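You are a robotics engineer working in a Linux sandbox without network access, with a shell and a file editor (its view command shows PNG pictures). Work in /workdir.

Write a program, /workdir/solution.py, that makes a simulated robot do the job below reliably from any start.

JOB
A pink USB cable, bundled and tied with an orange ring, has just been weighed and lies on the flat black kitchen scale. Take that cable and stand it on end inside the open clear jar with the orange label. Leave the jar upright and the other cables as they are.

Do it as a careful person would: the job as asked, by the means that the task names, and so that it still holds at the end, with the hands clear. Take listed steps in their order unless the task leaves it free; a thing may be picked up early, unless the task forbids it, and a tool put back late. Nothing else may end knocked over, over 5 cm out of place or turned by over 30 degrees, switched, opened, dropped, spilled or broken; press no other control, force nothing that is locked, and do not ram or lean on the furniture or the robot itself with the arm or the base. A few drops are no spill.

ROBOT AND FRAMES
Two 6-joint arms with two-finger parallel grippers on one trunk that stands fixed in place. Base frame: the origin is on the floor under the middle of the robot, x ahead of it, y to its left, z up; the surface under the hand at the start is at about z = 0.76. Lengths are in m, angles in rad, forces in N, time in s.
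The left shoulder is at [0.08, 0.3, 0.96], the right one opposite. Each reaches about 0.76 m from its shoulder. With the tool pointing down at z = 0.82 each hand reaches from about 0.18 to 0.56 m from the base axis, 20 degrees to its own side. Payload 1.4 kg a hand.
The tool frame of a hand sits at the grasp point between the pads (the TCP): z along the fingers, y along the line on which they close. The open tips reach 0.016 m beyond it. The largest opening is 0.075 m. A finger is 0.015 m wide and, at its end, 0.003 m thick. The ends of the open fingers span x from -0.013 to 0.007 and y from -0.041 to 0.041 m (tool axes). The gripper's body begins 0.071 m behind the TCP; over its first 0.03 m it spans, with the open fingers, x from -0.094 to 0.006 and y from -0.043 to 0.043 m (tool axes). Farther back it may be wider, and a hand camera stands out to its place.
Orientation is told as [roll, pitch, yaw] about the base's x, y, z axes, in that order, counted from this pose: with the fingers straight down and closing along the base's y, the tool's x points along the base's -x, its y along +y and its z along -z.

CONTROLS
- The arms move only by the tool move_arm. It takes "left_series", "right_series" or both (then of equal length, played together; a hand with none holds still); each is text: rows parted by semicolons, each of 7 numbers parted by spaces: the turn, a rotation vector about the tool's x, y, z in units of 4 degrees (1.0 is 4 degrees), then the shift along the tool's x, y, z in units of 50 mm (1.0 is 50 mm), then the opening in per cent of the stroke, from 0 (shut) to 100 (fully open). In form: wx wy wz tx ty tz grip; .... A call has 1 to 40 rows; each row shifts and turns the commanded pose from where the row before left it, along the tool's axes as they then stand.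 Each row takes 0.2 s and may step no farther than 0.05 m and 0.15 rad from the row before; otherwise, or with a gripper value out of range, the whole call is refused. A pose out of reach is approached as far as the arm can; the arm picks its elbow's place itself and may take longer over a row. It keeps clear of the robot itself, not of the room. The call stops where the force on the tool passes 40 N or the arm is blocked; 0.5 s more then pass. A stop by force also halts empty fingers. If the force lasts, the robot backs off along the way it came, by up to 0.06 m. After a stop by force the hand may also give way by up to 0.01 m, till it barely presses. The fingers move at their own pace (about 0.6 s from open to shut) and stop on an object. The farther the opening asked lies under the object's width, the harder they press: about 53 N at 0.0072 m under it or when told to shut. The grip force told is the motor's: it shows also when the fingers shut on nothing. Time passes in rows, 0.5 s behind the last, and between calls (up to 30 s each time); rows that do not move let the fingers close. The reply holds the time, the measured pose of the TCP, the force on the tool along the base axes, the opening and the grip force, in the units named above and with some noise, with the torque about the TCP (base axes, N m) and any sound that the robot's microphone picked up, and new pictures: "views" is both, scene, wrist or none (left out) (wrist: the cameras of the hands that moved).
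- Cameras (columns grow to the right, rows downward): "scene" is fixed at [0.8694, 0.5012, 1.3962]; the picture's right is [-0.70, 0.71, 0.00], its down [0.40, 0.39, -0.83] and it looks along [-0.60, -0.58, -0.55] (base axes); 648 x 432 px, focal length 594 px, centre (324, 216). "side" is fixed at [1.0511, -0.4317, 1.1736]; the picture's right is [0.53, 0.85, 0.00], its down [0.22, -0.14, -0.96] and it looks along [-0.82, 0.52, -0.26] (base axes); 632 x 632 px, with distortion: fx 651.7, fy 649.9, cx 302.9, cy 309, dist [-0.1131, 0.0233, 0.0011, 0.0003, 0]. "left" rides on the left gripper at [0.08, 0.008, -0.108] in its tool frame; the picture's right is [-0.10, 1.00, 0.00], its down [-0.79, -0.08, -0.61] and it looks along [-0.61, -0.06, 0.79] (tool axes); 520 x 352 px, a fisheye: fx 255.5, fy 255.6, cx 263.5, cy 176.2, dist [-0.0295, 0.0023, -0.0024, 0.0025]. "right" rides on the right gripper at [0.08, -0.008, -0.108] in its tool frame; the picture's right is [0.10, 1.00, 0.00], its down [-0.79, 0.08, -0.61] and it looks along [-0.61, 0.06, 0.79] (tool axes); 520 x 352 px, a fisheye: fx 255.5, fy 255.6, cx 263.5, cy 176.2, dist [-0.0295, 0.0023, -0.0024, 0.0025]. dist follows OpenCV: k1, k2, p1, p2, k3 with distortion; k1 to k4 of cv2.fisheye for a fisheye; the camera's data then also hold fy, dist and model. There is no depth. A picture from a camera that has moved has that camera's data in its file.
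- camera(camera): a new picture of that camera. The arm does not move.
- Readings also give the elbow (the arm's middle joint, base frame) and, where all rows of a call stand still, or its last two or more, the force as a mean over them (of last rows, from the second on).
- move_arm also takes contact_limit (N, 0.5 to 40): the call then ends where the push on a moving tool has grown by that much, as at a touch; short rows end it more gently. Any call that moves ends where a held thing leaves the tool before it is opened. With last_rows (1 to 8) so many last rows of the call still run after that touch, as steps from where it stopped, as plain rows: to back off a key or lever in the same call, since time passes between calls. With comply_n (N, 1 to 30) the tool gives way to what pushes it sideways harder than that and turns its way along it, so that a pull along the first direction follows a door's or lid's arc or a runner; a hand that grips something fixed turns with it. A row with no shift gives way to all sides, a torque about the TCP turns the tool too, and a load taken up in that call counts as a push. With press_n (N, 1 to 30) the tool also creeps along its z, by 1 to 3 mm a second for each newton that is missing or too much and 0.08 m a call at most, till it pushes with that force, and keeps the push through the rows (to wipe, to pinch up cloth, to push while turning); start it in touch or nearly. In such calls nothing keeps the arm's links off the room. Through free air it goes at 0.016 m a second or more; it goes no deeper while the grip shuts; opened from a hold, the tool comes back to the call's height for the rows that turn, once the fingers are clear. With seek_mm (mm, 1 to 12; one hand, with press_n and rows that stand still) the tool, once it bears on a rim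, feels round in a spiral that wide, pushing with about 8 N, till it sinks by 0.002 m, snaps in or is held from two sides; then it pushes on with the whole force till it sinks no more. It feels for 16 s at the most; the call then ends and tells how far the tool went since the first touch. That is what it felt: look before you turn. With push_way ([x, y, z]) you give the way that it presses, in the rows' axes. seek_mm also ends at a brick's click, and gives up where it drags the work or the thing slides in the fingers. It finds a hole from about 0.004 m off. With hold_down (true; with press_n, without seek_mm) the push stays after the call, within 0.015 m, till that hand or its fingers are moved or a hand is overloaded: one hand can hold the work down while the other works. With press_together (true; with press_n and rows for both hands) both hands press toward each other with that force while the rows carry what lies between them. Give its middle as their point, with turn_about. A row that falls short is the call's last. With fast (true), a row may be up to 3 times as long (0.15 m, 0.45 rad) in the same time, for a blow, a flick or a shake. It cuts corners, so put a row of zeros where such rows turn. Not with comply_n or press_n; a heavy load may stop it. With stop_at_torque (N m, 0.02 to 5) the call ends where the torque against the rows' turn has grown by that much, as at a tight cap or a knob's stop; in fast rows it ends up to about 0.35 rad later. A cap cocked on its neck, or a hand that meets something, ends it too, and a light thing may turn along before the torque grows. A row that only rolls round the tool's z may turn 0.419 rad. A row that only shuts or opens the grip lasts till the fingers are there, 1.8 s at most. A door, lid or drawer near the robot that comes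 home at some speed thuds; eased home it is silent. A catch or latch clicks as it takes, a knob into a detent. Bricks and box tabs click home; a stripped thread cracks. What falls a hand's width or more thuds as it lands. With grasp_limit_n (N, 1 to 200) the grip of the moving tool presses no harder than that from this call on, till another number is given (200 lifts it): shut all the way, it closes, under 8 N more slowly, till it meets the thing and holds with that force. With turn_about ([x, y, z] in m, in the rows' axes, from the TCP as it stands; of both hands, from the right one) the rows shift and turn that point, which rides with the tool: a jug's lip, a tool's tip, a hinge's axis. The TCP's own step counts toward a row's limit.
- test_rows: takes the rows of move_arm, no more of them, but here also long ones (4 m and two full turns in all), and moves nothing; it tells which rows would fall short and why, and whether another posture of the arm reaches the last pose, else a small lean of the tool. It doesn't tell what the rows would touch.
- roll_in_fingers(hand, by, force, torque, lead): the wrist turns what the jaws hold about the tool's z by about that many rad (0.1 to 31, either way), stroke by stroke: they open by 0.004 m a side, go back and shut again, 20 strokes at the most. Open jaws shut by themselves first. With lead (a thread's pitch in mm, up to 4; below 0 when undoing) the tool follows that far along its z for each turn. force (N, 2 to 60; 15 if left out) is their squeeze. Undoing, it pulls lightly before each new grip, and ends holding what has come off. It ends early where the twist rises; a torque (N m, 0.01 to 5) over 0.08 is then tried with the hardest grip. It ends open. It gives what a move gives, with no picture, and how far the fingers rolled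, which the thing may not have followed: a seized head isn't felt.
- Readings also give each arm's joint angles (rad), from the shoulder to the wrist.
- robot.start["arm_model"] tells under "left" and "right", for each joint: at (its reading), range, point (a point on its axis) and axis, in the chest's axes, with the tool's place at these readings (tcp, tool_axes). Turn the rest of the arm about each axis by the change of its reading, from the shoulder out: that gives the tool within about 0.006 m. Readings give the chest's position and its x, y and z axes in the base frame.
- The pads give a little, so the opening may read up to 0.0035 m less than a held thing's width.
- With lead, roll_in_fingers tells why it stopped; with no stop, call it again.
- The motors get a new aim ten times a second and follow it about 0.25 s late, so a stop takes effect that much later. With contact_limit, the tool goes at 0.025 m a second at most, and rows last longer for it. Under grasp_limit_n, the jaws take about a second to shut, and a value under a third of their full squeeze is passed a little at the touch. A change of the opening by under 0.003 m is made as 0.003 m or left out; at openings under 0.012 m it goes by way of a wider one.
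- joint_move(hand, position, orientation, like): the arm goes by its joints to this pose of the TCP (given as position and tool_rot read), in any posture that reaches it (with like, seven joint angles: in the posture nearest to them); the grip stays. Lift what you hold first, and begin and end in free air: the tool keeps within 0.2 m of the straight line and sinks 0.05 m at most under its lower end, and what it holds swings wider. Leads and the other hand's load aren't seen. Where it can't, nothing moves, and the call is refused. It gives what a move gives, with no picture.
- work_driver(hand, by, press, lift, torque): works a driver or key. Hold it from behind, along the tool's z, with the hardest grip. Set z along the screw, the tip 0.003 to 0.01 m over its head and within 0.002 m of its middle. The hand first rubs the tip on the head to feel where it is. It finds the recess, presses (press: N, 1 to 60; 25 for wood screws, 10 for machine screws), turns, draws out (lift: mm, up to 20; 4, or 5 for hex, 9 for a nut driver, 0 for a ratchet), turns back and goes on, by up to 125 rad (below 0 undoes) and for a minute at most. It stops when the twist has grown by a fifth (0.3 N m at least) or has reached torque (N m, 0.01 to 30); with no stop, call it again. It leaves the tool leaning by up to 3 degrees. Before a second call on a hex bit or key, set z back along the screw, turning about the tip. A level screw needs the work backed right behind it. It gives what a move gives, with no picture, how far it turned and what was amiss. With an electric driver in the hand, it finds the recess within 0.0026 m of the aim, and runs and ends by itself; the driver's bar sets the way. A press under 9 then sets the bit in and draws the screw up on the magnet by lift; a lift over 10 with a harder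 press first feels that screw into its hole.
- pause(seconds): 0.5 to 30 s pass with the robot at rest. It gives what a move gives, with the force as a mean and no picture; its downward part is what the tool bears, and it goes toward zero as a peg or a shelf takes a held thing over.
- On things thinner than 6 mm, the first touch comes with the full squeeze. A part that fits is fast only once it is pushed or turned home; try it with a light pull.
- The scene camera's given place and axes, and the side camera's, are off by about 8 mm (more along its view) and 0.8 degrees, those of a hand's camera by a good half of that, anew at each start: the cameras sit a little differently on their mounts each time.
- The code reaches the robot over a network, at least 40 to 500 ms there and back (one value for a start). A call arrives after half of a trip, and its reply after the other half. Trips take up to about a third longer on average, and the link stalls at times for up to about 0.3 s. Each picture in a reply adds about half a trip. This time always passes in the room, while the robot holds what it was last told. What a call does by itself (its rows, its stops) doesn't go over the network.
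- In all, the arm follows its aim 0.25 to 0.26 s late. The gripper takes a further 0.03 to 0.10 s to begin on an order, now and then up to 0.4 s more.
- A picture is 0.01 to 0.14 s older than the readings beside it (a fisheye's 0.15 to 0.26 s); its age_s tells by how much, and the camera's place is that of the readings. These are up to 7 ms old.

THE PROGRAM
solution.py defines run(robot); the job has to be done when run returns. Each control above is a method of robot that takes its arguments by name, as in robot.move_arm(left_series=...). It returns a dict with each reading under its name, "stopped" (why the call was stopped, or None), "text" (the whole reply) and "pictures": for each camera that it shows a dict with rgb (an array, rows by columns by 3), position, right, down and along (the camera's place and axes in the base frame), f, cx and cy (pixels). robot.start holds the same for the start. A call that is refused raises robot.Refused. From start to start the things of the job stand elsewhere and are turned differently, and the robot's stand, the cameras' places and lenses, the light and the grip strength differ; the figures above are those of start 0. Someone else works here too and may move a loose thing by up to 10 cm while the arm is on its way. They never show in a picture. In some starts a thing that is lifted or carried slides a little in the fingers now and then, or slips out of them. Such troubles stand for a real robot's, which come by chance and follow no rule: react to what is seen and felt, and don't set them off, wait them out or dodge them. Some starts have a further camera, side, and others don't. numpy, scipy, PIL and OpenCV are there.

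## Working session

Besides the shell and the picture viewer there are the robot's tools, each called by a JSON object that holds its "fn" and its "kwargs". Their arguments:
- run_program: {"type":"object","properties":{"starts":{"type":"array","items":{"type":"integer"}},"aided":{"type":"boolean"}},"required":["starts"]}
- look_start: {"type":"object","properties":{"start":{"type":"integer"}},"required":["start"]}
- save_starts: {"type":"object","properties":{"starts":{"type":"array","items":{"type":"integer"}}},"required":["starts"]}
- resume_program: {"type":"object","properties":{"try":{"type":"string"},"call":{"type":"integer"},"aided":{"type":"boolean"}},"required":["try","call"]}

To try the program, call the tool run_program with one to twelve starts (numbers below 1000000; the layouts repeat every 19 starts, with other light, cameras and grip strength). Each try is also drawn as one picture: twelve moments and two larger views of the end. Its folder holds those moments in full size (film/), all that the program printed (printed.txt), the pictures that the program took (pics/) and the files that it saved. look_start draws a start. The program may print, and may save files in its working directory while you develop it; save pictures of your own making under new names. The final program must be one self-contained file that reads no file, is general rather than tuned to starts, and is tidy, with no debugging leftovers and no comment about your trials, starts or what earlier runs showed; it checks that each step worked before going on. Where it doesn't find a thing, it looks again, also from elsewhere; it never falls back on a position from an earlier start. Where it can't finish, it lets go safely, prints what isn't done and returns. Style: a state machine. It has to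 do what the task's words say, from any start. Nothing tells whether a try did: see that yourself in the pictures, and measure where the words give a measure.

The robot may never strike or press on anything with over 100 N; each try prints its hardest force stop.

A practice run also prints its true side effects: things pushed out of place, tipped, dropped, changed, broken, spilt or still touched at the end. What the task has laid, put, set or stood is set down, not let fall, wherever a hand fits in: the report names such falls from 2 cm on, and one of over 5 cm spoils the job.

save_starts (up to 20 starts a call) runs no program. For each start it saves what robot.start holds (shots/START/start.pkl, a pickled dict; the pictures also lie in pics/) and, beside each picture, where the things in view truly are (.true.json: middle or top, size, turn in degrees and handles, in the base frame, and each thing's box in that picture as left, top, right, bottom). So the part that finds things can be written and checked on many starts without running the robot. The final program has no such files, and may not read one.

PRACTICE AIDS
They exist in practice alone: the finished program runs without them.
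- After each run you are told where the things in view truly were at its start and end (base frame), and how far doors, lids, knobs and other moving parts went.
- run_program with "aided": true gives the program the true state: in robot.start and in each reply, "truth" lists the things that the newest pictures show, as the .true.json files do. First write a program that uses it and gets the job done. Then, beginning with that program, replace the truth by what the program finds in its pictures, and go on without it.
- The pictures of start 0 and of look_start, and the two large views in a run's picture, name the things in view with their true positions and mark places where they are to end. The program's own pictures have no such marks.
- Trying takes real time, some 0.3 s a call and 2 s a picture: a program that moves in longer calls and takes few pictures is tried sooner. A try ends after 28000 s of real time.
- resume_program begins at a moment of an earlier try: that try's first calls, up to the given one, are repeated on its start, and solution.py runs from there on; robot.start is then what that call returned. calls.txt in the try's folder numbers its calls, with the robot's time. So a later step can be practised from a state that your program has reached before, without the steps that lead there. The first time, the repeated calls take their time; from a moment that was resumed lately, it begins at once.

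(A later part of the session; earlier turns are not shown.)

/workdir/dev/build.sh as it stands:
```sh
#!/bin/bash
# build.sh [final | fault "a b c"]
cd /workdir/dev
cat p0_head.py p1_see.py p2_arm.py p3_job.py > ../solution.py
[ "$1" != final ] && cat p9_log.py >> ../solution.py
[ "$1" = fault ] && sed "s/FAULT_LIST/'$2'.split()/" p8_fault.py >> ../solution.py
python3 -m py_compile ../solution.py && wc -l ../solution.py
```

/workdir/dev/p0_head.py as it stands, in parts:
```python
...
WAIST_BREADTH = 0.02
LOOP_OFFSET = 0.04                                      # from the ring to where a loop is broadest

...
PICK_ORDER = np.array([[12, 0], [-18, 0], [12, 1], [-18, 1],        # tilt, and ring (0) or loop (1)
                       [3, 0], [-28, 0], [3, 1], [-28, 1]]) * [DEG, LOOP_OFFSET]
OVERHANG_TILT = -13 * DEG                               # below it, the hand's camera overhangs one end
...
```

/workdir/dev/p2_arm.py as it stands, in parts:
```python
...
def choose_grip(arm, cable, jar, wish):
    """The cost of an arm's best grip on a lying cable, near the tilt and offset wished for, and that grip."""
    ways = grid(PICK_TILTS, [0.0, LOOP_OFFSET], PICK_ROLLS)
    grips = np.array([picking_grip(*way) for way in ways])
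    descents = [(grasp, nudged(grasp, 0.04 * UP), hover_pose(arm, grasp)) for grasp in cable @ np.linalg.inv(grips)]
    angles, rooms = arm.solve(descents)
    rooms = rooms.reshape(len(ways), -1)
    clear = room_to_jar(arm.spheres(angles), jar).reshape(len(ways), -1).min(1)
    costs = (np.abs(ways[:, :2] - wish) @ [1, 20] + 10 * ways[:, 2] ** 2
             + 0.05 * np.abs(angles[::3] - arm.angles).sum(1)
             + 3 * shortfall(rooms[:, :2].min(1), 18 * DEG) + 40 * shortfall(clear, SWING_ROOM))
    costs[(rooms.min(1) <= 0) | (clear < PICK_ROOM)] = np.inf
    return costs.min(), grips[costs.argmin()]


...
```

{"fn": "run_program", "kwargs": {"starts": [66,64,37,20,21,22,23,24,25,26], "aided": true}}

```text
start 66: the program ran to its end; ended at 203 s after 116 calls; force stops 0; side effects: none; picture: runs/019_start66/film.png
truly, at the start (base frame, m): pink tied USB cable middle [0.567, -0.149, 0.785], turned -90.0 degrees; clear cable jar middle [0.562, 0.04, 0.828], turned 65.0 degrees; kitchen scale tare button middle [0.464, -0.205, 0.779], slid to -0.0 (shut 0.0, open 0.002); kitchen scale middle [0.55, -0.15, 0.769], turned -90.0 degrees; copper wool tip cleaner middle [0.72, 0.143, 0.776], turned -90.0 degrees; green small USB plug middle [0.687, -0.084, 0.764], turned -122.0 degrees; holder jaw middle [0.754, 0.218, 0.776], slid to -0.0 (shut 0.0, open 0.03); circuit board holder middle [0.755, 0.217, 0.769], turned -112.0 degrees; rosin dish middle [0.761, 0.273, 0.763], turned -90.0 degrees; glass dipping dish middle [0.75, -0.185, 0.77], turned -90.0 degrees; soldering iron cord middle [0.795, -0.319, 0.768]; loose orange rubber ring middle [0.757, -0.125, 0.761]; green wide USB plug middle [0.691, -0.005, 0.763], turned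 114.0 degrees; copper wire spool middle [0.809, 0.364, 0.775], turned -90.0 degrees; green untied USB cable middle [0.739, -0.05, 0.764]
truly, at the end (base frame, m): pink tied USB cable middle [0.546, 0.042, 0.819], turned -36.0 degrees; clear cable jar middle [0.558, 0.038, 0.828], turned 63.0 degrees; kitchen scale tare button middle [0.464, -0.205, 0.779], slid to -0.0 (shut 0.0, open 0.002); kitchen scale middle [0.55, -0.15, 0.769], turned -90.0 degrees
truly, parts that move: kitchen scale tare button slides from 0 (shut) to 2 (open) mm: -0 at the start, -0 to -0 on the way, -0 at the end; holder jaw slides from 0 (shut) to 30 (open) mm: -0 at the start, -0 to -0 on the way, -0 at the end
FAULT drop_meet True
TAKE_OVER: the taking hand does not see the cable
Done: the cable stands in the jar.

start 64: the program ran to its end; ended at 166 s after 116 calls; force stops 0; side effects: none; picture: runs/019_start64/film.png
truly, at the start (base frame, m): pink tied USB cable middle [0.517, -0.199, 0.785], turned -90.0 degrees; clear cable jar middle [0.429, 0.026, 0.828], turned 82.0 degrees; kitchen scale tare button middle [0.414, -0.255, 0.779], slid to -0.0 (shut 0.0, open 0.002); kitchen scale middle [0.5, -0.2, 0.769], turned -90.0 degrees; green small USB plug middle [0.637, -0.134, 0.764], turned -122.0 degrees; glass dipping dish middle [0.7, -0.235, 0.77], turned -90.0 degrees; rosin dish middle [0.711, 0.223, 0.763], turned -90.0 degrees; holder jaw middle [0.704, 0.168, 0.776], slid to -0.0 (shut 0.0, open 0.03); loose orange rubber ring middle [0.707, -0.175, 0.761]; circuit board holder middle [0.705, 0.167, 0.769], turned -112.0 degrees; copper wool tip cleaner middle [0.67, 0.093, 0.776], turned -90.0 degrees; green wide USB plug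 middle [0.641, -0.055, 0.763], turned 114.0 degrees; soldering iron cord middle [0.745, -0.369, 0.768]; green untied USB cable middle [0.689, -0.1, 0.764]; copper wire spool middle [0.759, 0.314, 0.775], turned -90.0 degrees; blue small USB plug middle [0.754, -0.175, 0.764], turned -112.0 degrees
truly, at the end (base frame, m): pink tied USB cable middle [0.415, 0.037, 0.821], turned -37.0 degrees; clear cable jar middle [0.429, 0.026, 0.828], turned 82.0 degrees; kitchen scale tare button middle [0.414, -0.255, 0.779], slid to -0.0 (shut 0.0, open 0.002); kitchen scale middle [0.5, -0.2, 0.769], turned -90.0 degrees; green small USB plug middle [0.637, -0.134, 0.764], turned -122.0 degrees; glass dipping dish middle [0.7, -0.235, 0.77], turned -90.0 degrees; green wide USB plug middle [0.643, -0.054, 0.763], turned 111.0 degrees; loose orange rubber ring middle [0.707, -0.175, 0.761]; holder jaw middle [0.704, 0.168, 0.776], slid to -0.0 (shut 0.0, open 0.03); copper wool tip cleaner middle [0.67, 0.093, 0.776], turned -90.0 degrees; rosin dish middle [0.711, 0.223, 0.763], turned -90.0 degrees; circuit board holder middle [0.705, 0.167, 0.769], turned -112.0 degrees
truly, parts that move: kitchen scale tare button slides from 0 (shut) to 2 (open) mm: -0 at the start, -0 to -0 on the way, -0 at the end; holder jaw slides from 0 (shut) to 30 (open) mm: -0 at the start, -0 to -0 on the way, -0 at the end
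FAULT drop_taken True
CARRY: the cable has slipped out of the left hand
Done: the cable stands in the jar.

start 37: the program ran to its end; ended at 107 s after 74 calls; force stops 0; side effects: hank pink was dropped, not set down; picture: runs/019_start37/film.png
truly, at the start (base frame, m): pink tied USB cable middle [0.467, -0.099, 0.785], turned -90.0 degrees; clear cable jar middle [0.437, 0.16, 0.828], turned 98.0 degrees; kitchen scale tare button middle [0.364, -0.155, 0.779], slid to -0.0 (shut 0.0, open 0.002); kitchen scale middle [0.45, -0.1, 0.769], turned -90.0 degrees; copper wool tip cleaner middle [0.62, 0.193, 0.776], turned -90.0 degrees; holder jaw middle [0.654, 0.268, 0.776], slid to -0.0 (shut 0.0, open 0.03); circuit board holder middle [0.655, 0.267, 0.769], turned -112.0 degrees; rosin dish middle [0.661, 0.323, 0.763], turned -90.0 degrees; soldering iron cord middle [0.695, -0.269, 0.768]; glass dipping dish middle [0.65, -0.135, 0.77], turned -90.0 degrees; green wide USB plug middle [0.591, 0.045, 0.763], turned 114.0 degrees; copper wire spool middle [0.709, 0.414, 0.775], turned -90.0 degrees; green small USB plug middle [0.587, -0.034, 0.764], turned -122.0 degrees; paste pot lid middle [0.751, 0.316, 0.784], turned -90.0 degrees; loose orange rubber ring middle [0.657, -0.075, 0.761]; green solder spool middle [0.743, 0.26, 0.775], turned -110.0 degrees
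truly, at the end (base frame, m): pink tied USB cable middle [0.125, 0.143, 0.053], turned -68.0 degrees; clear cable jar middle [0.437, 0.16, 0.828], turned 98.0 degrees; kitchen scale tare button middle [0.364, -0.155, 0.779], slid to -0.0 (shut 0.0, open 0.002); kitchen scale middle [0.45, -0.1, 0.769], turned -90.0 degrees; copper wool tip cleaner middle [0.62, 0.193, 0.776], turned -90.0 degrees; holder jaw middle [0.654, 0.268, 0.776], slid to -0.0 (shut 0.0, open 0.03); circuit board holder middle [0.655, 0.267, 0.769], turned -112.0 degrees; rosin dish middle [0.661, 0.323, 0.763], turned -90.0 degrees; glass dipping dish middle [0.65, -0.135, 0.77], turned -90.0 degrees; green wide USB plug middle [0.591, 0.045, 0.763], turned 114.0 degrees; soldering iron cord middle [0.695, -0.269, 0.768]; green small USB plug middle [0.587, -0.034, 0.764], turned -122.0 degrees; loose orange rubber ring middle [0.657, -0.075, 0.761]
truly, parts that move: kitchen scale tare button slides from 0 (shut) to 2 (open) mm: -0 at the start, -0 to -0 on the way, -0 at the end; holder jaw slides from 0 (shut) to 30 (open) mm: -0 at the start, -0 to -0 on the way, -0 at the end; lamp shade turns from -25 (shut) to 35 (open) degrees: -0 at the start, -0 to -0 on the way, -0 at the end
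FAULT drop_way True
CARRY: the cable has slipped out of the left hand
The cable or the jar is not to be seen.
Not done: the cable is not seen standing in the jar.

start 20: the program ran to its end; ended at 131 s after 70 calls; force stops 0; side effects: none; picture: runs/019_start20/film.png
truly, at the start (base frame, m): pink tied USB cable middle [0.517, -0.149, 0.785], turned -90.0 degrees; clear cable jar middle [0.464, 0.081, 0.828], turned -144.0 degrees; kitchen scale tare button middle [0.414, -0.205, 0.779], slid to -0.0 (shut 0.0, open 0.002); kitchen scale middle [0.5, -0.15, 0.769], turned -90.0 degrees; copper wool tip cleaner middle [0.67, 0.143, 0.776], turned -90.0 degrees; holder jaw middle [0.704, 0.218, 0.776], slid to -0.0 (shut 0.0, open 0.03); rosin dish middle [0.711, 0.273, 0.763], turned -90.0 degrees; circuit board holder middle [0.705, 0.217, 0.769], turned -112.0 degrees; glass dipping dish middle [0.7, -0.185, 0.77], turned -90.0 degrees; green small USB plug middle [0.637, -0.084, 0.764], turned -122.0 degrees; soldering iron cord middle [0.745, -0.319, 0.768]; loose orange rubber ring middle [0.707, -0.125, 0.761]; copper wire spool middle [0.759, 0.364, 0.775], turned -90.0 degrees; green wide USB plug middle [0.641, -0.005, 0.763], turned 114.0 degrees; green untied USB cable middle [0.689, -0.05, 0.764]; paste pot lid middle [0.801, 0.266, 0.784], turned -90.0 degrees
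truly, at the end (base frame, m): pink tied USB cable middle [0.484, 0.073, 0.821], turned 154.0 degrees; clear cable jar middle [0.464, 0.082, 0.828], turned -143.0 degrees; kitchen scale tare button middle [0.414, -0.205, 0.779], slid to -0.0 (shut 0.0, open 0.002); kitchen scale middle [0.5, -0.15, 0.769], turned -90.0 degrees; copper wool tip cleaner middle [0.67, 0.143, 0.776], turned -90.0 degrees; holder jaw middle [0.704, 0.218, 0.776], slid to -0.0 (shut 0.0, open 0.03); green small USB plug middle [0.637, -0.084, 0.764], turned -122.0 degrees; circuit board holder middle [0.705, 0.217, 0.769], turned -112.0 degrees; glass dipping dish middle [0.7, -0.185, 0.77], turned -90.0 degrees; rosin dish middle [0.711, 0.273, 0.763], turned -90.0 degrees
truly, parts that move: kitchen scale tare button slides from 0 (shut) to 2 (open) mm: -0 at the start, -0 to -0 on the way, -0 at the end; holder jaw slides from 0 (shut) to 30 (open) mm: -0 at the start, -0 to -0 on the way, -0 at the end; lamp shade turns from -25 (shut) to 35 (open) degrees: -0 at the start, -0 to -0 on the way, -0 at the end
FAULT loop12 True
Done: the cable stands in the jar.

start 21: the program ran to its end; ended at 105 s after 70 calls; force stops 0; side effects: none; picture: runs/019_start21/film.png
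truly, at the start (base frame, m): pink tied USB cable middle [0.567, -0.099, 0.785], turned -90.0 degrees; clear cable jar middle [0.501, 0.216, 0.828], turned 102.0 degrees; kitchen scale tare button middle [0.464, -0.155, 0.779], slid to -0.0 (shut 0.0, open 0.002); kitchen scale middle [0.55, -0.1, 0.769], turned -90.0 degrees; copper wool tip cleaner middle [0.72, 0.193, 0.776], turned -90.0 degrees; holder jaw middle [0.754, 0.268, 0.776], slid to -0.0 (shut 0.0, open 0.03); circuit board holder middle [0.755, 0.267, 0.769], turned -112.0 degrees; rosin dish middle [0.761, 0.323, 0.763], turned -90.0 degrees; glass dipping dish middle [0.75, -0.135, 0.77], turned -90.0 degrees; green wide USB plug middle [0.691, 0.045, 0.763], turned 114.0 degrees; green small USB plug middle [0.687, -0.034, 0.764], turned -122.0 degrees; soldering iron cord middle [0.795, -0.269, 0.768]; copper wire spool middle [0.809, 0.414, 0.775], turned -90.0 degrees; loose orange rubber ring middle [0.757, -0.075, 0.761]
truly, at the end (base frame, m): pink tied USB cable middle [0.491, 0.222, 0.821], turned -10.0 degrees; clear cable jar middle [0.5, 0.217, 0.828], turned 102.0 degrees; kitchen scale tare button middle [0.464, -0.155, 0.779], slid to -0.0 (shut 0.0, open 0.002); kitchen scale middle [0.55, -0.1, 0.769], turned -90.0 degrees; copper wool tip cleaner middle [0.72, 0.193, 0.776], turned -90.0 degrees
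truly, parts that move: kitchen scale tare button slides from 0 (shut) to 2 (open) mm: -0 at the start, -0 to -0 on the way, -0 at the end; holder jaw slides from 0 (shut) to 30 (open) mm: -0 at the start, -0 to -0 on the way, -0 at the end; lamp shade turns from -25 (shut) to 35 (open) degrees: -0 at the start, -0 to -0 on the way, -0 at the end
FAULT loop12 True
Done: the cable stands in the jar.

start 22: the program ran to its end; ended at 102 s after 68 calls; force stops 0; side effects: none; picture: runs/019_start22/film.png
truly, at the start (base frame, m): pink tied USB cable middle [0.467, -0.099, 0.785], turned -90.0 degrees; clear cable jar middle [0.491, 0.106, 0.828], turned -162.0 degrees; kitchen scale tare button middle [0.364, -0.155, 0.779], slid to -0.0 (shut 0.0, open 0.002); kitchen scale middle [0.45, -0.1, 0.769], turned -90.0 degrees; copper wool tip cleaner middle [0.62, 0.193, 0.776], turned -90.0 degrees; holder jaw middle [0.654, 0.268, 0.776], slid to -0.0 (shut 0.0, open 0.03); circuit board holder middle [0.655, 0.267, 0.769], turned -112.0 degrees; rosin dish middle [0.661, 0.323, 0.763], turned -90.0 degrees; soldering iron cord middle [0.695, -0.269, 0.768]; glass dipping dish middle [0.65, -0.135, 0.77], turned -90.0 degrees; green wide USB plug middle [0.591, 0.045, 0.763], turned 114.0 degrees; green small USB plug middle [0.587, -0.034, 0.764], turned -122.0 degrees; copper wire spool middle [0.709, 0.414, 0.775], turned -90.0 degrees; loose orange rubber ring middle [0.657, -0.075, 0.761]; paste pot lid middle [0.751, 0.316, 0.784], turned -90.0 degrees; green solder spool middle [0.743, 0.26, 0.775], turned -110.0 degrees
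truly, at the end (base frame, m): pink tied USB cable middle [0.508, 0.097, 0.821], turned 155.0 degrees; clear cable jar middle [0.491, 0.106, 0.828], turned -162.0 degrees; kitchen scale tare button middle [0.364, -0.155, 0.779], slid to -0.0 (shut 0.0, open 0.002); kitchen scale middle [0.45, -0.1, 0.769], turned -90.0 degrees; copper wool tip cleaner middle [0.62, 0.193, 0.776], turned -90.0 degrees; holder jaw middle [0.654, 0.268, 0.776], slid to -0.0 (shut 0.0, open 0.03); circuit board holder middle [0.655, 0.267, 0.769], turned -112.0 degrees; glass dipping dish middle [0.65, -0.135, 0.77], turned -90.0 degrees; rosin dish middle [0.661, 0.323, 0.763], turned -90.0 degrees; soldering iron cord middle [0.695, -0.269, 0.768]; green small USB plug middle [0.587, -0.034, 0.764], turned -122.0 degrees; green wide USB plug middle [0.591, 0.045, 0.763], turned 114.0 degrees; loose orange rubber ring middle [0.657, -0.075, 0.761]
truly, parts that move: kitchen scale tare button slides from 0 (shut) to 2 (open) mm: -0 at the start, -0 to -0 on the way, -0 at the end; holder jaw slides from 0 (shut) to 30 (open) mm: -0 at the start, -0 to -0 on the way, -0 at the end; lamp shade turns from -25 (shut) to 35 (open) degrees: -0 at the start, -0 to -0 on the way, -0 at the end
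FAULT loop-18 True
Done: the cable stands in the jar.

start 23: the program ran to its end; ended at 112 s after 68 calls; force stops 0; side effects: none; picture: runs/019_start23/film.png
truly, at the start (base frame, m): pink tied USB cable middle [0.517, -0.149, 0.785], turned -90.0 degrees; clear cable jar middle [0.455, 0.125, 0.828], turned 91.0 degrees; kitchen scale tare button middle [0.414, -0.205, 0.779], slid to -0.0 (shut 0.0, open 0.002); kitchen scale middle [0.5, -0.15, 0.769], turned -90.0 degrees; copper wool tip cleaner middle [0.67, 0.143, 0.776], turned -90.0 degrees; holder jaw middle [0.704, 0.218, 0.776], slid to -0.0 (shut 0.0, open 0.03); rosin dish middle [0.711, 0.273, 0.763], turned -90.0 degrees; circuit board holder middle [0.705, 0.217, 0.769], turned -112.0 degrees; glass dipping dish middle [0.7, -0.185, 0.77], turned -90.0 degrees; green small USB plug middle [0.637, -0.084, 0.764], turned -122.0 degrees; soldering iron cord middle [0.745, -0.319, 0.768]; loose orange rubber ring middle [0.707, -0.125, 0.761]; copper wire spool middle [0.759, 0.364, 0.775], turned -90.0 degrees; green wide USB plug middle [0.641, -0.005, 0.763], turned 114.0 degrees; green untied USB cable middle [0.689, -0.05, 0.764]; paste pot lid middle [0.801, 0.266, 0.784], turned -90.0 degrees
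truly, at the end (base frame, m): pink tied USB cable middle [0.445, 0.13, 0.821], turned -29.0 degrees; clear cable jar middle [0.454, 0.124, 0.828], turned 89.0 degrees; kitchen scale tare button middle [0.414, -0.205, 0.779], slid to -0.0 (shut 0.0, open 0.002); kitchen scale middle [0.5, -0.15, 0.769], turned -90.0 degrees; copper wool tip cleaner middle [0.67, 0.143, 0.776], turned -90.0 degrees; holder jaw middle [0.704, 0.218, 0.776], slid to -0.0 (shut 0.0, open 0.03); circuit board holder middle [0.705, 0.217, 0.769], turned -112.0 degrees; green small USB plug middle [0.637, -0.084, 0.764], turned -122.0 degrees; rosin dish middle [0.711, 0.273, 0.763], turned -90.0 degrees; glass dipping dish middle [0.7, -0.185, 0.77], turned -90.0 degrees
truly, parts that move: kitchen scale tare button slides from 0 (shut) to 2 (open) mm: -0 at the start, -0 to -0 on the way, -0 at the end; holder jaw slides from 0 (shut) to 30 (open) mm: -0 at the start, -0 to -0 on the way, -0 at the end; lamp shade turns from -25 (shut) to 35 (open) degrees: -0 at the start, -0 to -0 on the way, -0 at the end
FAULT loop-18 True
Done: the cable stands in the jar.

start 24: the program ran to its end; ended at 100 s after 70 calls; force stops 0; side effects: none; picture: runs/019_start24/film.png
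truly, at the start (base frame, m): pink tied USB cable middle [0.517, -0.149, 0.785], turned -90.0 degrees; clear cable jar middle [0.485, 0.07, 0.828], turned -20.0 degrees; kitchen scale tare button middle [0.414, -0.205, 0.779], slid to -0.0 (shut 0.0, open 0.002); kitchen scale middle [0.5, -0.15, 0.769], turned -90.0 degrees; copper wool tip cleaner middle [0.67, 0.143, 0.776], turned -90.0 degrees; holder jaw middle [0.704, 0.218, 0.776], slid to -0.0 (shut 0.0, open 0.03); circuit board holder middle [0.705, 0.217, 0.769], turned -112.0 degrees; rosin dish middle [0.711, 0.273, 0.763], turned -90.0 degrees; glass dipping dish middle [0.7, -0.185, 0.77], turned -90.0 degrees; green small USB plug middle [0.637, -0.084, 0.764], turned -122.0 degrees; soldering iron cord middle [0.745, -0.319, 0.768]; loose orange rubber ring middle [0.707, -0.125, 0.761]; copper wire spool middle [0.759, 0.364, 0.775], turned -90.0 degrees; green wide USB plug middle [0.641, -0.005, 0.763], turned 114.0 degrees; green untied USB cable middle [0.689, -0.05, 0.764]; blue small USB plug middle [0.754, -0.125, 0.764], turned -112.0 degrees
truly, at the end (base frame, m): pink tied USB cable middle [0.499, 0.064, 0.821], turned 148.0 degrees; clear cable jar middle [0.481, 0.074, 0.828], turned -21.0 degrees; kitchen scale tare button middle [0.414, -0.205, 0.779], slid to -0.0 (shut 0.0, open 0.002); kitchen scale middle [0.5, -0.15, 0.769], turned -90.0 degrees; copper wool tip cleaner middle [0.67, 0.143, 0.776], turned -90.0 degrees; green small USB plug middle [0.637, -0.084, 0.764], turned -122.0 degrees; holder jaw middle [0.704, 0.218, 0.776], slid to -0.0 (shut 0.0, open 0.03); circuit board holder middle [0.705, 0.217, 0.769], turned -112.0 degrees; glass dipping dish middle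 [0.7, -0.185, 0.77], turned -90.0 degrees; rosin dish middle [0.711, 0.273, 0.763], turned -90.0 degrees
truly, parts that move: kitchen scale tare button slides from 0 (shut) to 2 (open) mm: -0 at the start, -0 to -0 on the way, -0 at the end; holder jaw slides from 0 (shut) to 30 (open) mm: -0 at the start, -0 to -0 on the way, -0 at the end; lamp shade turns from -25 (shut) to 35 (open) degrees: -0 at the start, -0 to -0 on the way, -0 at the end
FAULT loop3 True
Done: the cable stands in the jar.

start 25: the program ran to its end; ended at 182 s after 123 calls; force stops 0; side effects: none; picture: runs/019_start25/film.png
truly, at the start (base frame, m): pink tied USB cable middle [0.517, -0.149, 0.785], turned -90.0 degrees; clear cable jar middle [0.529, 0.198, 0.828], turned -89.0 degrees; kitchen scale tare button middle [0.414, -0.205, 0.779], slid to -0.0 (shut 0.0, open 0.002); kitchen scale middle [0.5, -0.15, 0.769], turned -90.0 degrees; copper wool tip cleaner middle [0.67, 0.143, 0.776], turned -90.0 degrees; holder jaw middle [0.704, 0.218, 0.776], slid to -0.0 (shut 0.0, open 0.03); rosin dish middle [0.711, 0.273, 0.763], turned -90.0 degrees; circuit board holder middle [0.705, 0.217, 0.769], turned -112.0 degrees; glass dipping dish middle [0.7, -0.185, 0.77], turned -90.0 degrees; green small USB plug middle [0.637, -0.084, 0.764], turned -122.0 degrees; soldering iron cord middle [0.745, -0.319, 0.768]; loose orange rubber ring middle [0.707, -0.125, 0.761]; copper wire spool middle [0.759, 0.364, 0.775], turned -90.0 degrees; green wide USB plug middle [0.641, -0.005, 0.763], turned 114.0 degrees; green untied USB cable middle [0.689, -0.05, 0.764]; paste pot lid middle [0.801, 0.266, 0.784], turned -90.0 degrees
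truly, at the end (base frame, m): pink tied USB cable middle [0.515, 0.202, 0.821], turned -15.0 degrees; clear cable jar middle [0.529, 0.198, 0.828], turned -89.0 degrees; kitchen scale tare button middle [0.414, -0.205, 0.779], slid to -0.0 (shut 0.0, open 0.002); kitchen scale middle [0.5, -0.15, 0.769], turned -90.0 degrees; copper wool tip cleaner middle [0.67, 0.143, 0.776], turned -90.0 degrees; holder jaw middle [0.704, 0.218, 0.776], slid to -0.0 (shut 0.0, open 0.03); circuit board holder middle [0.705, 0.217, 0.769], turned -112.0 degrees; green small USB plug middle [0.637, -0.084, 0.764], turned -122.0 degrees; rosin dish middle [0.711, 0.273, 0.763], turned -90.0 degrees; glass dipping dish middle [0.7, -0.185, 0.77], turned -90.0 degrees
truly, parts that move: kitchen scale tare button slides from 0 (shut) to 2 (open) mm: -0 at the start, -0 to -0 on the way, -0 at the end; holder jaw slides from 0 (shut) to 30 (open) mm: -0 at the start, -0 to -0 on the way, -0 at the end; lamp shade turns from -25 (shut) to 35 (open) degrees: -0 at the start, -0 to -0 on the way, -0 at the end
FAULT loop-28 True
GRASP: the right arm was stopped: stopped in row 6 (right hand): the held thing left the tool; the commanded pose is now the measured one
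GRASP: the right arm was stopped: stopped in row 3 (right hand): the held thing left the tool; the commanded pose is now the measured one
Done: the cable stands in the jar.

start 26: the program ran to its end; ended at 121 s after 69 calls; force stops 0; side effects: none; picture: runs/019_start26/film.png
truly, at the start (base frame, m): pink tied USB cable middle [0.517, -0.199, 0.785], turned -90.0 degrees; clear cable jar middle [0.429, 0.026, 0.828], turned 82.0 degrees; kitchen scale tare button middle [0.414, -0.255, 0.779], slid to -0.0 (shut 0.0, open 0.002); kitchen scale middle [0.5, -0.2, 0.769], turned -90.0 degrees; green small USB plug middle [0.637, -0.134, 0.764], turned -122.0 degrees; glass dipping dish middle [0.7, -0.235, 0.77], turned -90.0 degrees; rosin dish middle [0.711, 0.223, 0.763], turned -90.0 degrees; holder jaw middle [0.704, 0.168, 0.776], slid to -0.0 (shut 0.0, open 0.03); circuit board holder middle [0.705, 0.167, 0.769], turned -112.0 degrees; loose orange rubber ring middle [0.707, -0.175, 0.761]; copper wool tip cleaner middle [0.67, 0.093, 0.776], turned -90.0 degrees; green wide USB plug middle [0.641, -0.055, 0.763], turned 114.0 degrees; soldering iron cord middle [0.745, -0.369, 0.768]; green untied USB cable middle [0.689, -0.1, 0.764]; copper wire spool middle [0.759, 0.314, 0.775], turned -90.0 degrees; blue small USB plug middle [0.754, -0.175, 0.764], turned -112.0 degrees
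truly, at the end (base frame, m): pink tied USB cable middle [0.443, 0.012, 0.821], turned 142.0 degrees; clear cable jar middle [0.429, 0.026, 0.828], turned 82.0 degrees; kitchen scale tare button middle [0.414, -0.255, 0.779], slid to -0.0 (shut 0.0, open 0.002); kitchen scale middle [0.5, -0.2, 0.769], turned -90.0 degrees; green small USB plug middle [0.637, -0.134, 0.764], turned -122.0 degrees; glass dipping dish middle [0.7, -0.235, 0.77], turned -90.0 degrees; green wide USB plug middle [0.641, -0.055, 0.763], turned 114.0 degrees; loose orange rubber ring middle [0.707, -0.175, 0.761]; holder jaw middle [0.704, 0.168, 0.776], slid to -0.0 (shut 0.0, open 0.03); copper wool tip cleaner middle [0.67, 0.093, 0.776], turned -90.0 degrees; rosin dish middle [0.711, 0.223, 0.763], turned -90.0 degrees; circuit board holder middle [0.705, 0.167, 0.769], turned -112.0 degrees
truly, parts that move: kitchen scale tare button slides from 0 (shut) to 2 (open) mm: -0 at the start, -0 to -0 on the way, -0 at the end; holder jaw slides from 0 (shut) to 30 (open) mm: -0 at the start, -0 to -0 on the way, -0 at the end
FAULT loop20 True
Done: the cable stands in the jar.
```

```bash
cd /workdir/dev && python3 an.py 019 | cut -c1-230; sed -n '/== grasp/,/== present/p' ../runs/019_start25/trace.txt | grep -v "find_jar\|scene\|side\|lying" | cut -c1-170; sed -n '/== present/,/== survey/p' ../runs/019_start37/trace.txt | cut -c1-170
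```

```text
019_start20 cmove [0 0 0] jmove [0 1] gaps 0.0316 0.0124 moved 8,24,11,2,3,3,5 held [27  5 32] 34d jar>=0.44 lc [[0.99]] sh [0.99] FAULT loop12 True
019_start21 cmove [0 0 0] jmove [-1  1] gaps 0.0321 0.0108 moved 3,15,9,8,7,2,1 held [22 -1 26] 35d jar>=0.45 lc [[1.06]] sh [0.58] FAULT loop12 True
019_start22 cmove [0 0 0] jmove [0 0] gaps 0.0312 0.0126 moved 1,18,2,1,3,0,0 held [19 -2 35] 27d jar>=0.59 lc [[1.06]] sh [1.0] FAULT loop-18 True
019_start23 cmove [0 0 0] jmove [-1 -1] gaps 0.032 0.0122 moved 3,10,1,0,5,1,1 held [20 -2 33] 30d jar>=0.49 lc [[1.06]] sh [0.68] FAULT loop-18 True
019_start24 cmove [0 0 0] jmove [-4  4] gaps 0.032 0.0125 moved 12,24,7,3,5,3,1 held [22 -6 32] 32d jar>=0.43 lc [[0.96]] sh [0.92] FAULT loop3 True
019_start25 cmove [-45 155 -18] jmove [0 0] gaps 0.0279 0.0337 0.0304 0.0122 moved 3,9,1,0,3,0,0 held [18 -3 34] 27d jar>=0.56 lc [[1.06], [1.04], [1.06]] sh [0.48] FAULT loop-28 True; GRASP: the right arm was stopped: stopped in 
019_start26 cmove [0 0 0] jmove [0 0] gaps 0.0318 0.0126 moved 3,12,3,1,5,1,1 held [22 -2 33] 30d jar>=0.49 lc [[1.06]] sh [1.0] FAULT loop20 True
019_start37 cmove [-342  242 -732] jmove [0 0] gaps 0.0195 0.0126 moved 3,19,1,1,3 jar>=0.78 lc [[1.07]] sh [0.04] FAULT drop_way True; CARRY: the cable has slipped out of the left hand; The cable or the jar is not to be seen.; No
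019_start64 cmove [ 63 126 -18] jmove [0 0] gaps 0.0211 0.0124 0.0195 0.0124 moved 4,19,0,3,1,1,21,2,1,1,0,0 held [17  1 37] 24d jar>=0.48 lc [[1.07], [1.06]] sh [0.2, 0.98] FAULT drop_taken True; CARRY: the cable has slipped out 
019_start66 cmove [28 86  1] jmove [-4 -2] gaps 0.0225 0.0123 0.0126 moved 3,None,48,None,None,1,12,2,1,1,2,1 held [23  1 37] 34d jar>=0.43 lc [[1.07], [0.81]] sh [0.94] FAULT drop_meet True; TAKE_OVER: the taking hand does not se
== grasp t=16.7
   r glide 3.9s [ 0.522 -0.195  0.827] err [1 1 0] 0d gap 0.0551
  #6 right cable ([0.517, -0.149, 0.785], -90.0, [0.778, 0.791]) jar ([0.529, 0.198, 0.828], 0)
     sight_cable#6: [ 0.522 -0.152  0.786] moved [ 1 -5  1] tool [-18   0  56] ax [ 0.881  0.004 -0.473]
   r glide 2.8s [ 0.523 -0.2    0.809] err [1 1 0] 0d gap 0.0619
   r feel_down 5.8s [ 0.523 -0.2    0.795] (0.05,) went [  0   0 -14] F [1.17, -0.19, 4.27] gap 0.0619
  #7 right cable ([0.517, -0.149, 0.785], -90.0, [0.778, 0.791]) jar ([0.529, 0.198, 0.828], 0)
     sight_cable#7: [ 0.522 -0.152  0.786] moved [0 0 0] tool [-37   2  31] ax [ 0.888  0.012 -0.46 ]
   r glide 3.6s [ 0.522 -0.2    0.805] err [-1  0 -3] 1d gap 0.0619
   r glide 4.3s [ 0.521 -0.211  0.81 ] err [ 0 -2  2] 0d gap 0.0619
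   r feel_down 5.8s [ 0.524 -0.211  0.795] (0.05,) went [  3   0 -15] F [0.88, 0.06, 4.36] gap 0.0619
  #8 right cable ([0.517, -0.149, 0.785], -90.0, [0.778, 0.791]) jar ([0.529, 0.198, 0.828], 0)
     sight_cable#8: [ 0.522 -0.157  0.788] moved [ 0  4 -1] tool [-44   3  32] ax [ 0.881  0.002 -0.473]
   r grip 1.5s [ 0.525 -0.211  0.795] (0.048,) went [1 0 0] F [-2.8, 0.29, 2.08] gap 0.0481
   r feel_down 2.0s [ 0.525 -0.211  0.795] (0.025,) went [0 0 0] F [-2.53, 0.36, 3.97] gap 0.0479
   r grip 1.5s [ 0.526 -0.21   0.795] (0.0,) went [1 0 0] F [-2.66, -0.23, 1.71] gap 0.0279
   r glide 1.8s [ 0.502 -0.204  0.843] err [  0  -4 -24] 2d gap 0.0
!! GRASP: the right arm was stopped: stopped in row 6 (right hand): the held thing left the tool; the commanded pose is now the measured one
== recover t=52.3
   r glide 1.2s [ 0.5   -0.201  0.859] err [-2 -1 -7] 1d gap 0.0
== survey t=53.5
   r sweep 3.4s [ 0.369 -0.268  1.045] err [-1  2  5] 1d gap 0.0 q [  0 -11 103  56  73 -25]
  #11 left cable ([0.492, 0.031, 0.767], 23.0, [0.76, 0.773]) jar ([0.529, 0.198, 0.828], 0)
  #12 right cable ([0.492, 0.031, 0.767], 23.0, [0.76, 0.773]) jar ([0.529, 0.198, 0.828], 0)
== reach t=56.9
   r sweep 6.8s [ 0.445 -0.011  0.868] err [ 3 -4  2] 0d gap 0.0745 q [39 35 86 32 99 18]
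  #13 right cable ([0.492, 0.031, 0.767], 23.0, [0.76, 0.773]) jar ([0.529, 0.198, 0.828], 0)
     sight_cable#13: [0.481 0.03  0.778] moved [ 4  2 -6] tool [  0  28 101] ax [-0.871  0.063  0.488]
== grasp t=63.7
   r glide 4.2s [0.437 0.012 0.819] err [ 0  1 -1] 0d gap 0.0545
  #15 right cable ([0.492, 0.031, 0.767], 23.0, [0.76, 0.773]) jar ([0.529, 0.198, 0.828], 0)
     sight_cable#15: [0.483 0.032 0.773] moved [ 2  2 -5] tool [-23   1  64] ax [ 0.878  0.009 -0.479]
   r glide 1.7s [0.437 0.014 0.797] err [-1  0  0] 1d gap 0.0616
   r feel_down 5.4s [0.438 0.016 0.778] (0.05,) went [  1   2 -19] F [-0.62, -1.26, 5.3] gap 0.0616
  #16 right cable ([0.492, 0.031, 0.767], 23.0, [0.76, 0.773]) jar ([0.529, 0.198, 0.828], 0)
     sight_cable#16: [0.484 0.033 0.771] moved [ 1  1 -3] tool [-40  -2  29] ax [ 0.884  0.021 -0.467]
   r grip 1.4s [0.44  0.016 0.778] (0.048,) went [1 1 0] F [0.41, 0.35, 2.55] gap 0.0475
   r feel_down 2.1s [0.44  0.016 0.778] (0.025,) went [0 0 0] F [0.47, 0.82, 5.03] gap 0.0475
   r grip 1.7s [0.44  0.016 0.778] (0.0,) went [0 0 0] F [0.51, 0.19, 3.09] gap 0.0337
   r glide 4.3s [ 0.421 -0.001  0.858] err [ 0  0 -2] 0d gap 0.0
!! GRASP: the right arm was stopped: stopped in row 3 (right hand): the held thing left the tool; the commanded pose is now the measured one
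== recover t=87.1
   r glide 1.1s [ 0.421 -0.001  0.858] err [ 0  0 -2] 0d gap 0.0
== survey t=88.2
   r sweep 3.4s [ 0.372 -0.268  1.041] err [2 2 1] 1d gap 0.0 q [  1 -10 104  55  74 -25]
  #19 left cable ([0.472, 0.006, 0.767], -104.0, [0.76, 0.773]) jar ([0.529, 0.198, 0.828], 0)
  #20 right cable ([0.472, 0.006, 0.767], -104.0, [0.76, 0.773]) jar ([0.529, 0.198, 0.828], 0)
== reach t=91.6
   r sweep 6.0s [ 0.453 -0.062  0.869] err [-5 -2  3] 1d gap 0.0745 q [ 27  34  87  40  69 -45]
  #21 right cable ([0.472, 0.006, 0.767], -104.0, [0.76, 0.773]) jar ([0.529, 0.198, 0.828], 0)
     sight_cable#21: [ 0.471 -0.003  0.777] moved [ 1  4 -7] tool [-12  -4 110] ax [-0.863  0.039  0.503]
== grasp t=97.6
   r glide 3.0s [ 0.461 -0.048  0.821] err [0 1 2] 0d gap 0.0545
  #23 right cable ([0.472, 0.006, 0.767], -104.0, [0.76, 0.773]) jar ([0.529, 0.198, 0.828], 0)
     sight_cable#23: [0.472 0.    0.774] moved [ 1  3 -4] tool [-22  -1  65] ax [ 0.876  0.009 -0.482]
   r glide 2.9s [ 0.462 -0.045  0.796] err [ 1  1 -1] 1d gap 0.0616
   r feel_down 5.5s [ 0.462 -0.045  0.778] (0.05,) went [  0   0 -18] F [-0.81, -0.8, 4.64] gap 0.0616
  #24 right cable ([0.472, 0.006, 0.767], -104.0, [0.76, 0.773]) jar ([0.529, 0.198, 0.828], 0)
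     sight_cable#24: [0.473 0.004 0.769] moved [ 1  4 -5] tool [-41   0  32] ax [ 0.867  0.022 -0.498]
   r grip 1.4s [ 0.463 -0.045  0.778] (0.048,) went [1 0 0] F [-0.06, -0.51, 2.42] gap 0.0484
   r feel_down 2.1s [ 0.463 -0.045  0.778] (0.025,) went [0 0 0] F [-1.82, -1.68, 4.69] gap 0.0484
   r grip 1.4s [ 0.463 -0.044  0.778] (0.0,) went [1 0 0] F [-2.2, -1.48, 2.55] gap 0.0304
   r glide 3.4s [ 0.444 -0.061  0.859] err [ 0 -1  0] 0d gap 0.0301
== present t=119.9
== present t=42.7
  #9 scene cable ([0.451, -0.108, 0.865], -90.0, [0.858, 0.872]) jar ([0.437, 0.16, 0.828], 0)
     find_jar#9: None
  #10 side cable ([0.451, -0.108, 0.865], -90.0, [0.858, 0.872]) jar ([0.437, 0.16, 0.828], 0)
     find_jar#10: [0.441 0.144 0.916] up [ 0.001 -0.003] score 0.27
   r sweep 9.7s [ 0.427 -0.075  0.911] err [0 2 1] 1d gap 0.0193 q [ 9 45 85 63 32 83]
  #11 right cable ([0.426, -0.07, 0.901], 98.0, [0.852, 0.95]) jar ([0.437, 0.16, 0.828], 0)
     sight_cable#11: [ 0.424 -0.073  0.901] moved [ 0 -3  1] tool [-7 -1  8] ax [0.979 0.017 0.201]
   l sweep 3.3s [0.384 0.001 0.996] err [0 0 8] 1d gap 0.0651 q [ 33   5 110  19  76  57]
== take_over t=55.7
   l glide 1.0s [ 0.384 -0.001  0.988] err [ 0 -2  0] 0d gap 0.0651
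  #12 left cable ([0.426, -0.071, 0.901], 98.0, [0.852, 0.951]) jar ([0.437, 0.16, 0.828], 0)
     sight_cable#12: [ 0.425 -0.082  0.919] moved [ 1 -9 18] tool [ 14 -17 112] ax [-0.434 -0.003 -0.901]
   l glide 2.4s [ 0.4   -0.024  0.983] err [ 0  0 -2] 0d gap 0.0651
  #13 left cable ([0.426, -0.071, 0.901], 98.0, [0.852, 0.951]) jar ([0.437, 0.16, 0.828], 0)
     sight_cable#13: [ 0.424 -0.082  0.918] moved [-1  0 -1] tool [17  0 89] ax [-0.423  0.008 -0.906]
   l glide 2.5s [ 0.409 -0.039  0.966] err [ 0 -1  0] 0d gap 0.0651
  #14 left cable ([0.426, -0.071, 0.901], 98.0, [0.852, 0.951]) jar ([0.437, 0.16, 0.828], 0)
     sight_cable#14: [ 0.424 -0.081  0.917] moved [-1  0 -1] tool [16  1 64] ax [-0.422  0.005 -0.907]
   l glide 1.5s [ 0.423 -0.054  0.945] err [1 1 0] 0d gap 0.0651
   l grip 1.6s [ 0.424 -0.052  0.944] (0.0,) went [ 1  1 -1] F [-2.7, 2.8, -0.16] gap 0.0126
   r grip 1.4s [ 0.427 -0.076  0.911] (0.055,) went [-1  0  0] F [-0.23, 0.11, -1.03] gap 0.0552
   r glide 1.8s [ 0.443 -0.126  0.95 ] err [-1  0  8] 1d gap 0.0552
   r sweep 6.0s [ 0.37  -0.268  1.037] err [ 0  2 -3] 1d gap 0.0552 q [  0 -10 104  55  74 -25]
  #15 left cable ([0.427, -0.073, 0.902], 97.0, [0.853, 0.952]) jar ([0.437, 0.16, 0.828], 0)
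     sight_cable#15: [ 0.424 -0.083  0.917] moved [-1 -3  1] tool [19 -3 36] ax [ 0.422 -0.026  0.906]
   l sweep 1.9s [0.407 0.029 0.949] err [ 3 -4 -5] 1d gap 0.0124 q [ 27  10 116  11  72  54]
== carry t=78.6
  #16 scene cable ([0.125, 0.143, 0.053], -68.0, [0.046, 0.059]) jar ([0.437, 0.16, 0.828], 0)
     find_jar#16: [0.421 0.152 0.902] up [-0.008  0.01 ] score 0.47
   l sweep 3.6s [0.352 0.191 1.033] err [-3 -1 -2] 1d gap 0.0 q [20 -4 97 61 89 -1]
!! CARRY: the cable has slipped out of the left hand
== recover t=82.2
== verify t=82.2
   l sweep 1.4s [0.362 0.189 1.002] err [-1  3  9] 1d gap 0.0 q [ 20  -3 104  54  90  -1]
  #17 left cable ([0.125, 0.143, 0.053], -68.0, [0.046, 0.059]) jar ([0.437, 0.16, 0.828], 0)
     find_jar#17: [0.441 0.152 0.909] up [-0.043  0.003] score 0.78
     standing_share#17: 0.04
== survey t=83.6
```

View /workdir/runs/019_start37/film.png

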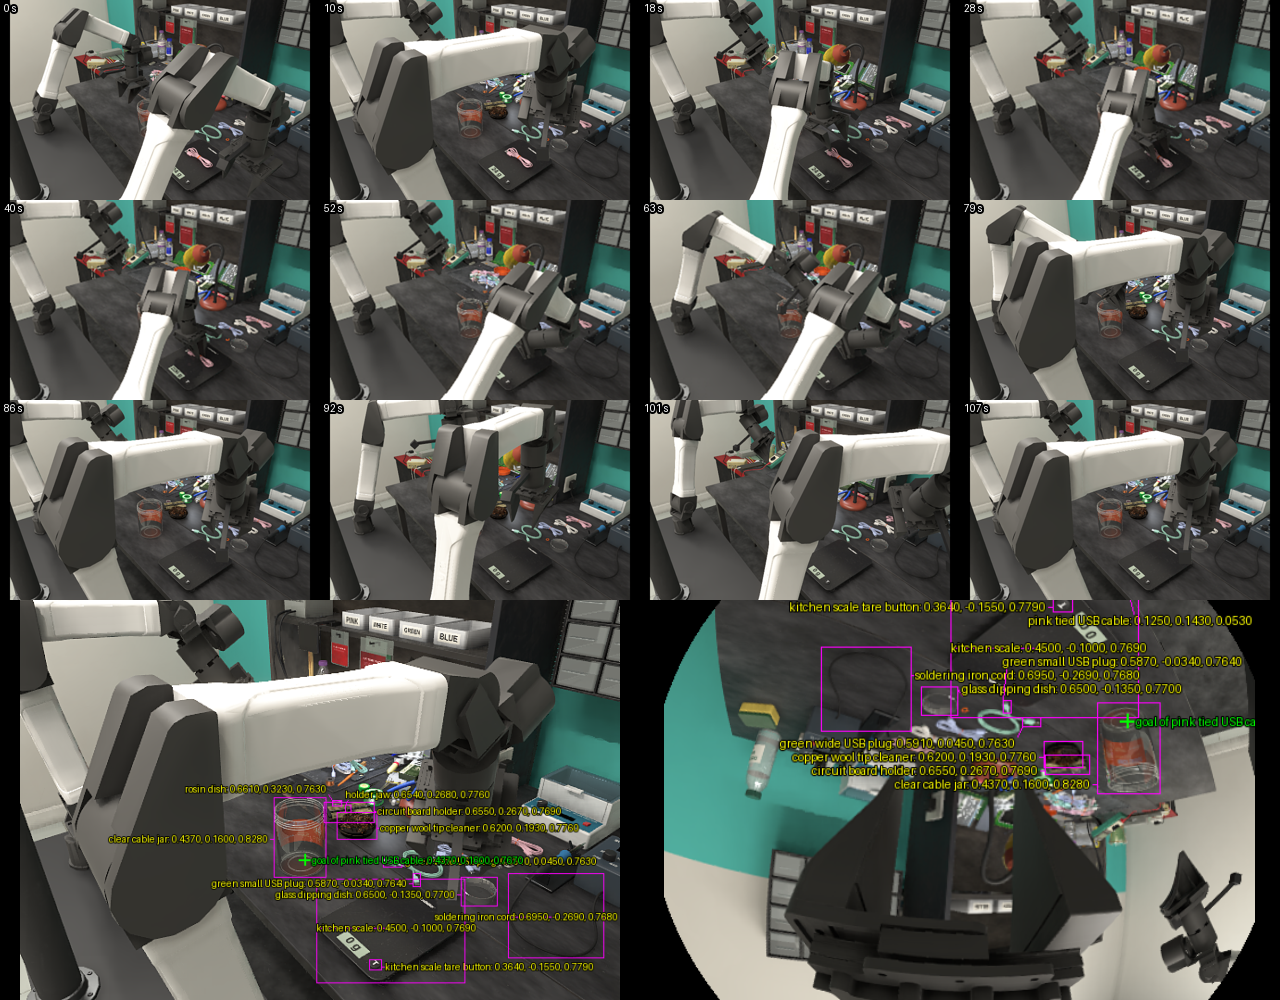

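```bash
cd /workdir/dev && python3 - <<'EOF'
def sub(fn, a, b, n=1):
    s=open(fn).read()
    assert s.count(a)==n, (fn,a,s.count(a))
    open(fn,'w').write(s.replace(a,b))
sub('p0_head.py','LOOP_OFFSET = 0.04                                      # from the ring to where a loop is broadest',
                 'LOOP_OFFSET = 0.034                                     # from the ring to just short of a loop\'s bend')
sub('p0_head.py','[3, 0], [-28, 0], [3, 1], [-28, 1]])','[3, 0], [-28, 0], [3, 1], [20, 0]])')
sub('p2_arm.py','@ [1, 20] +','@ [1, 25] +')
EOF
./build.sh fault "25:loop-28 27:loop-28 28:drop_taken 29:drop_way 30:drop_meet 31:drop_over 32:drop_way 33:drop_taken 35:drop_left 36:drop_way 38:fresh_end 39:drop_over"
```

```text
1276 ../solution.py
```

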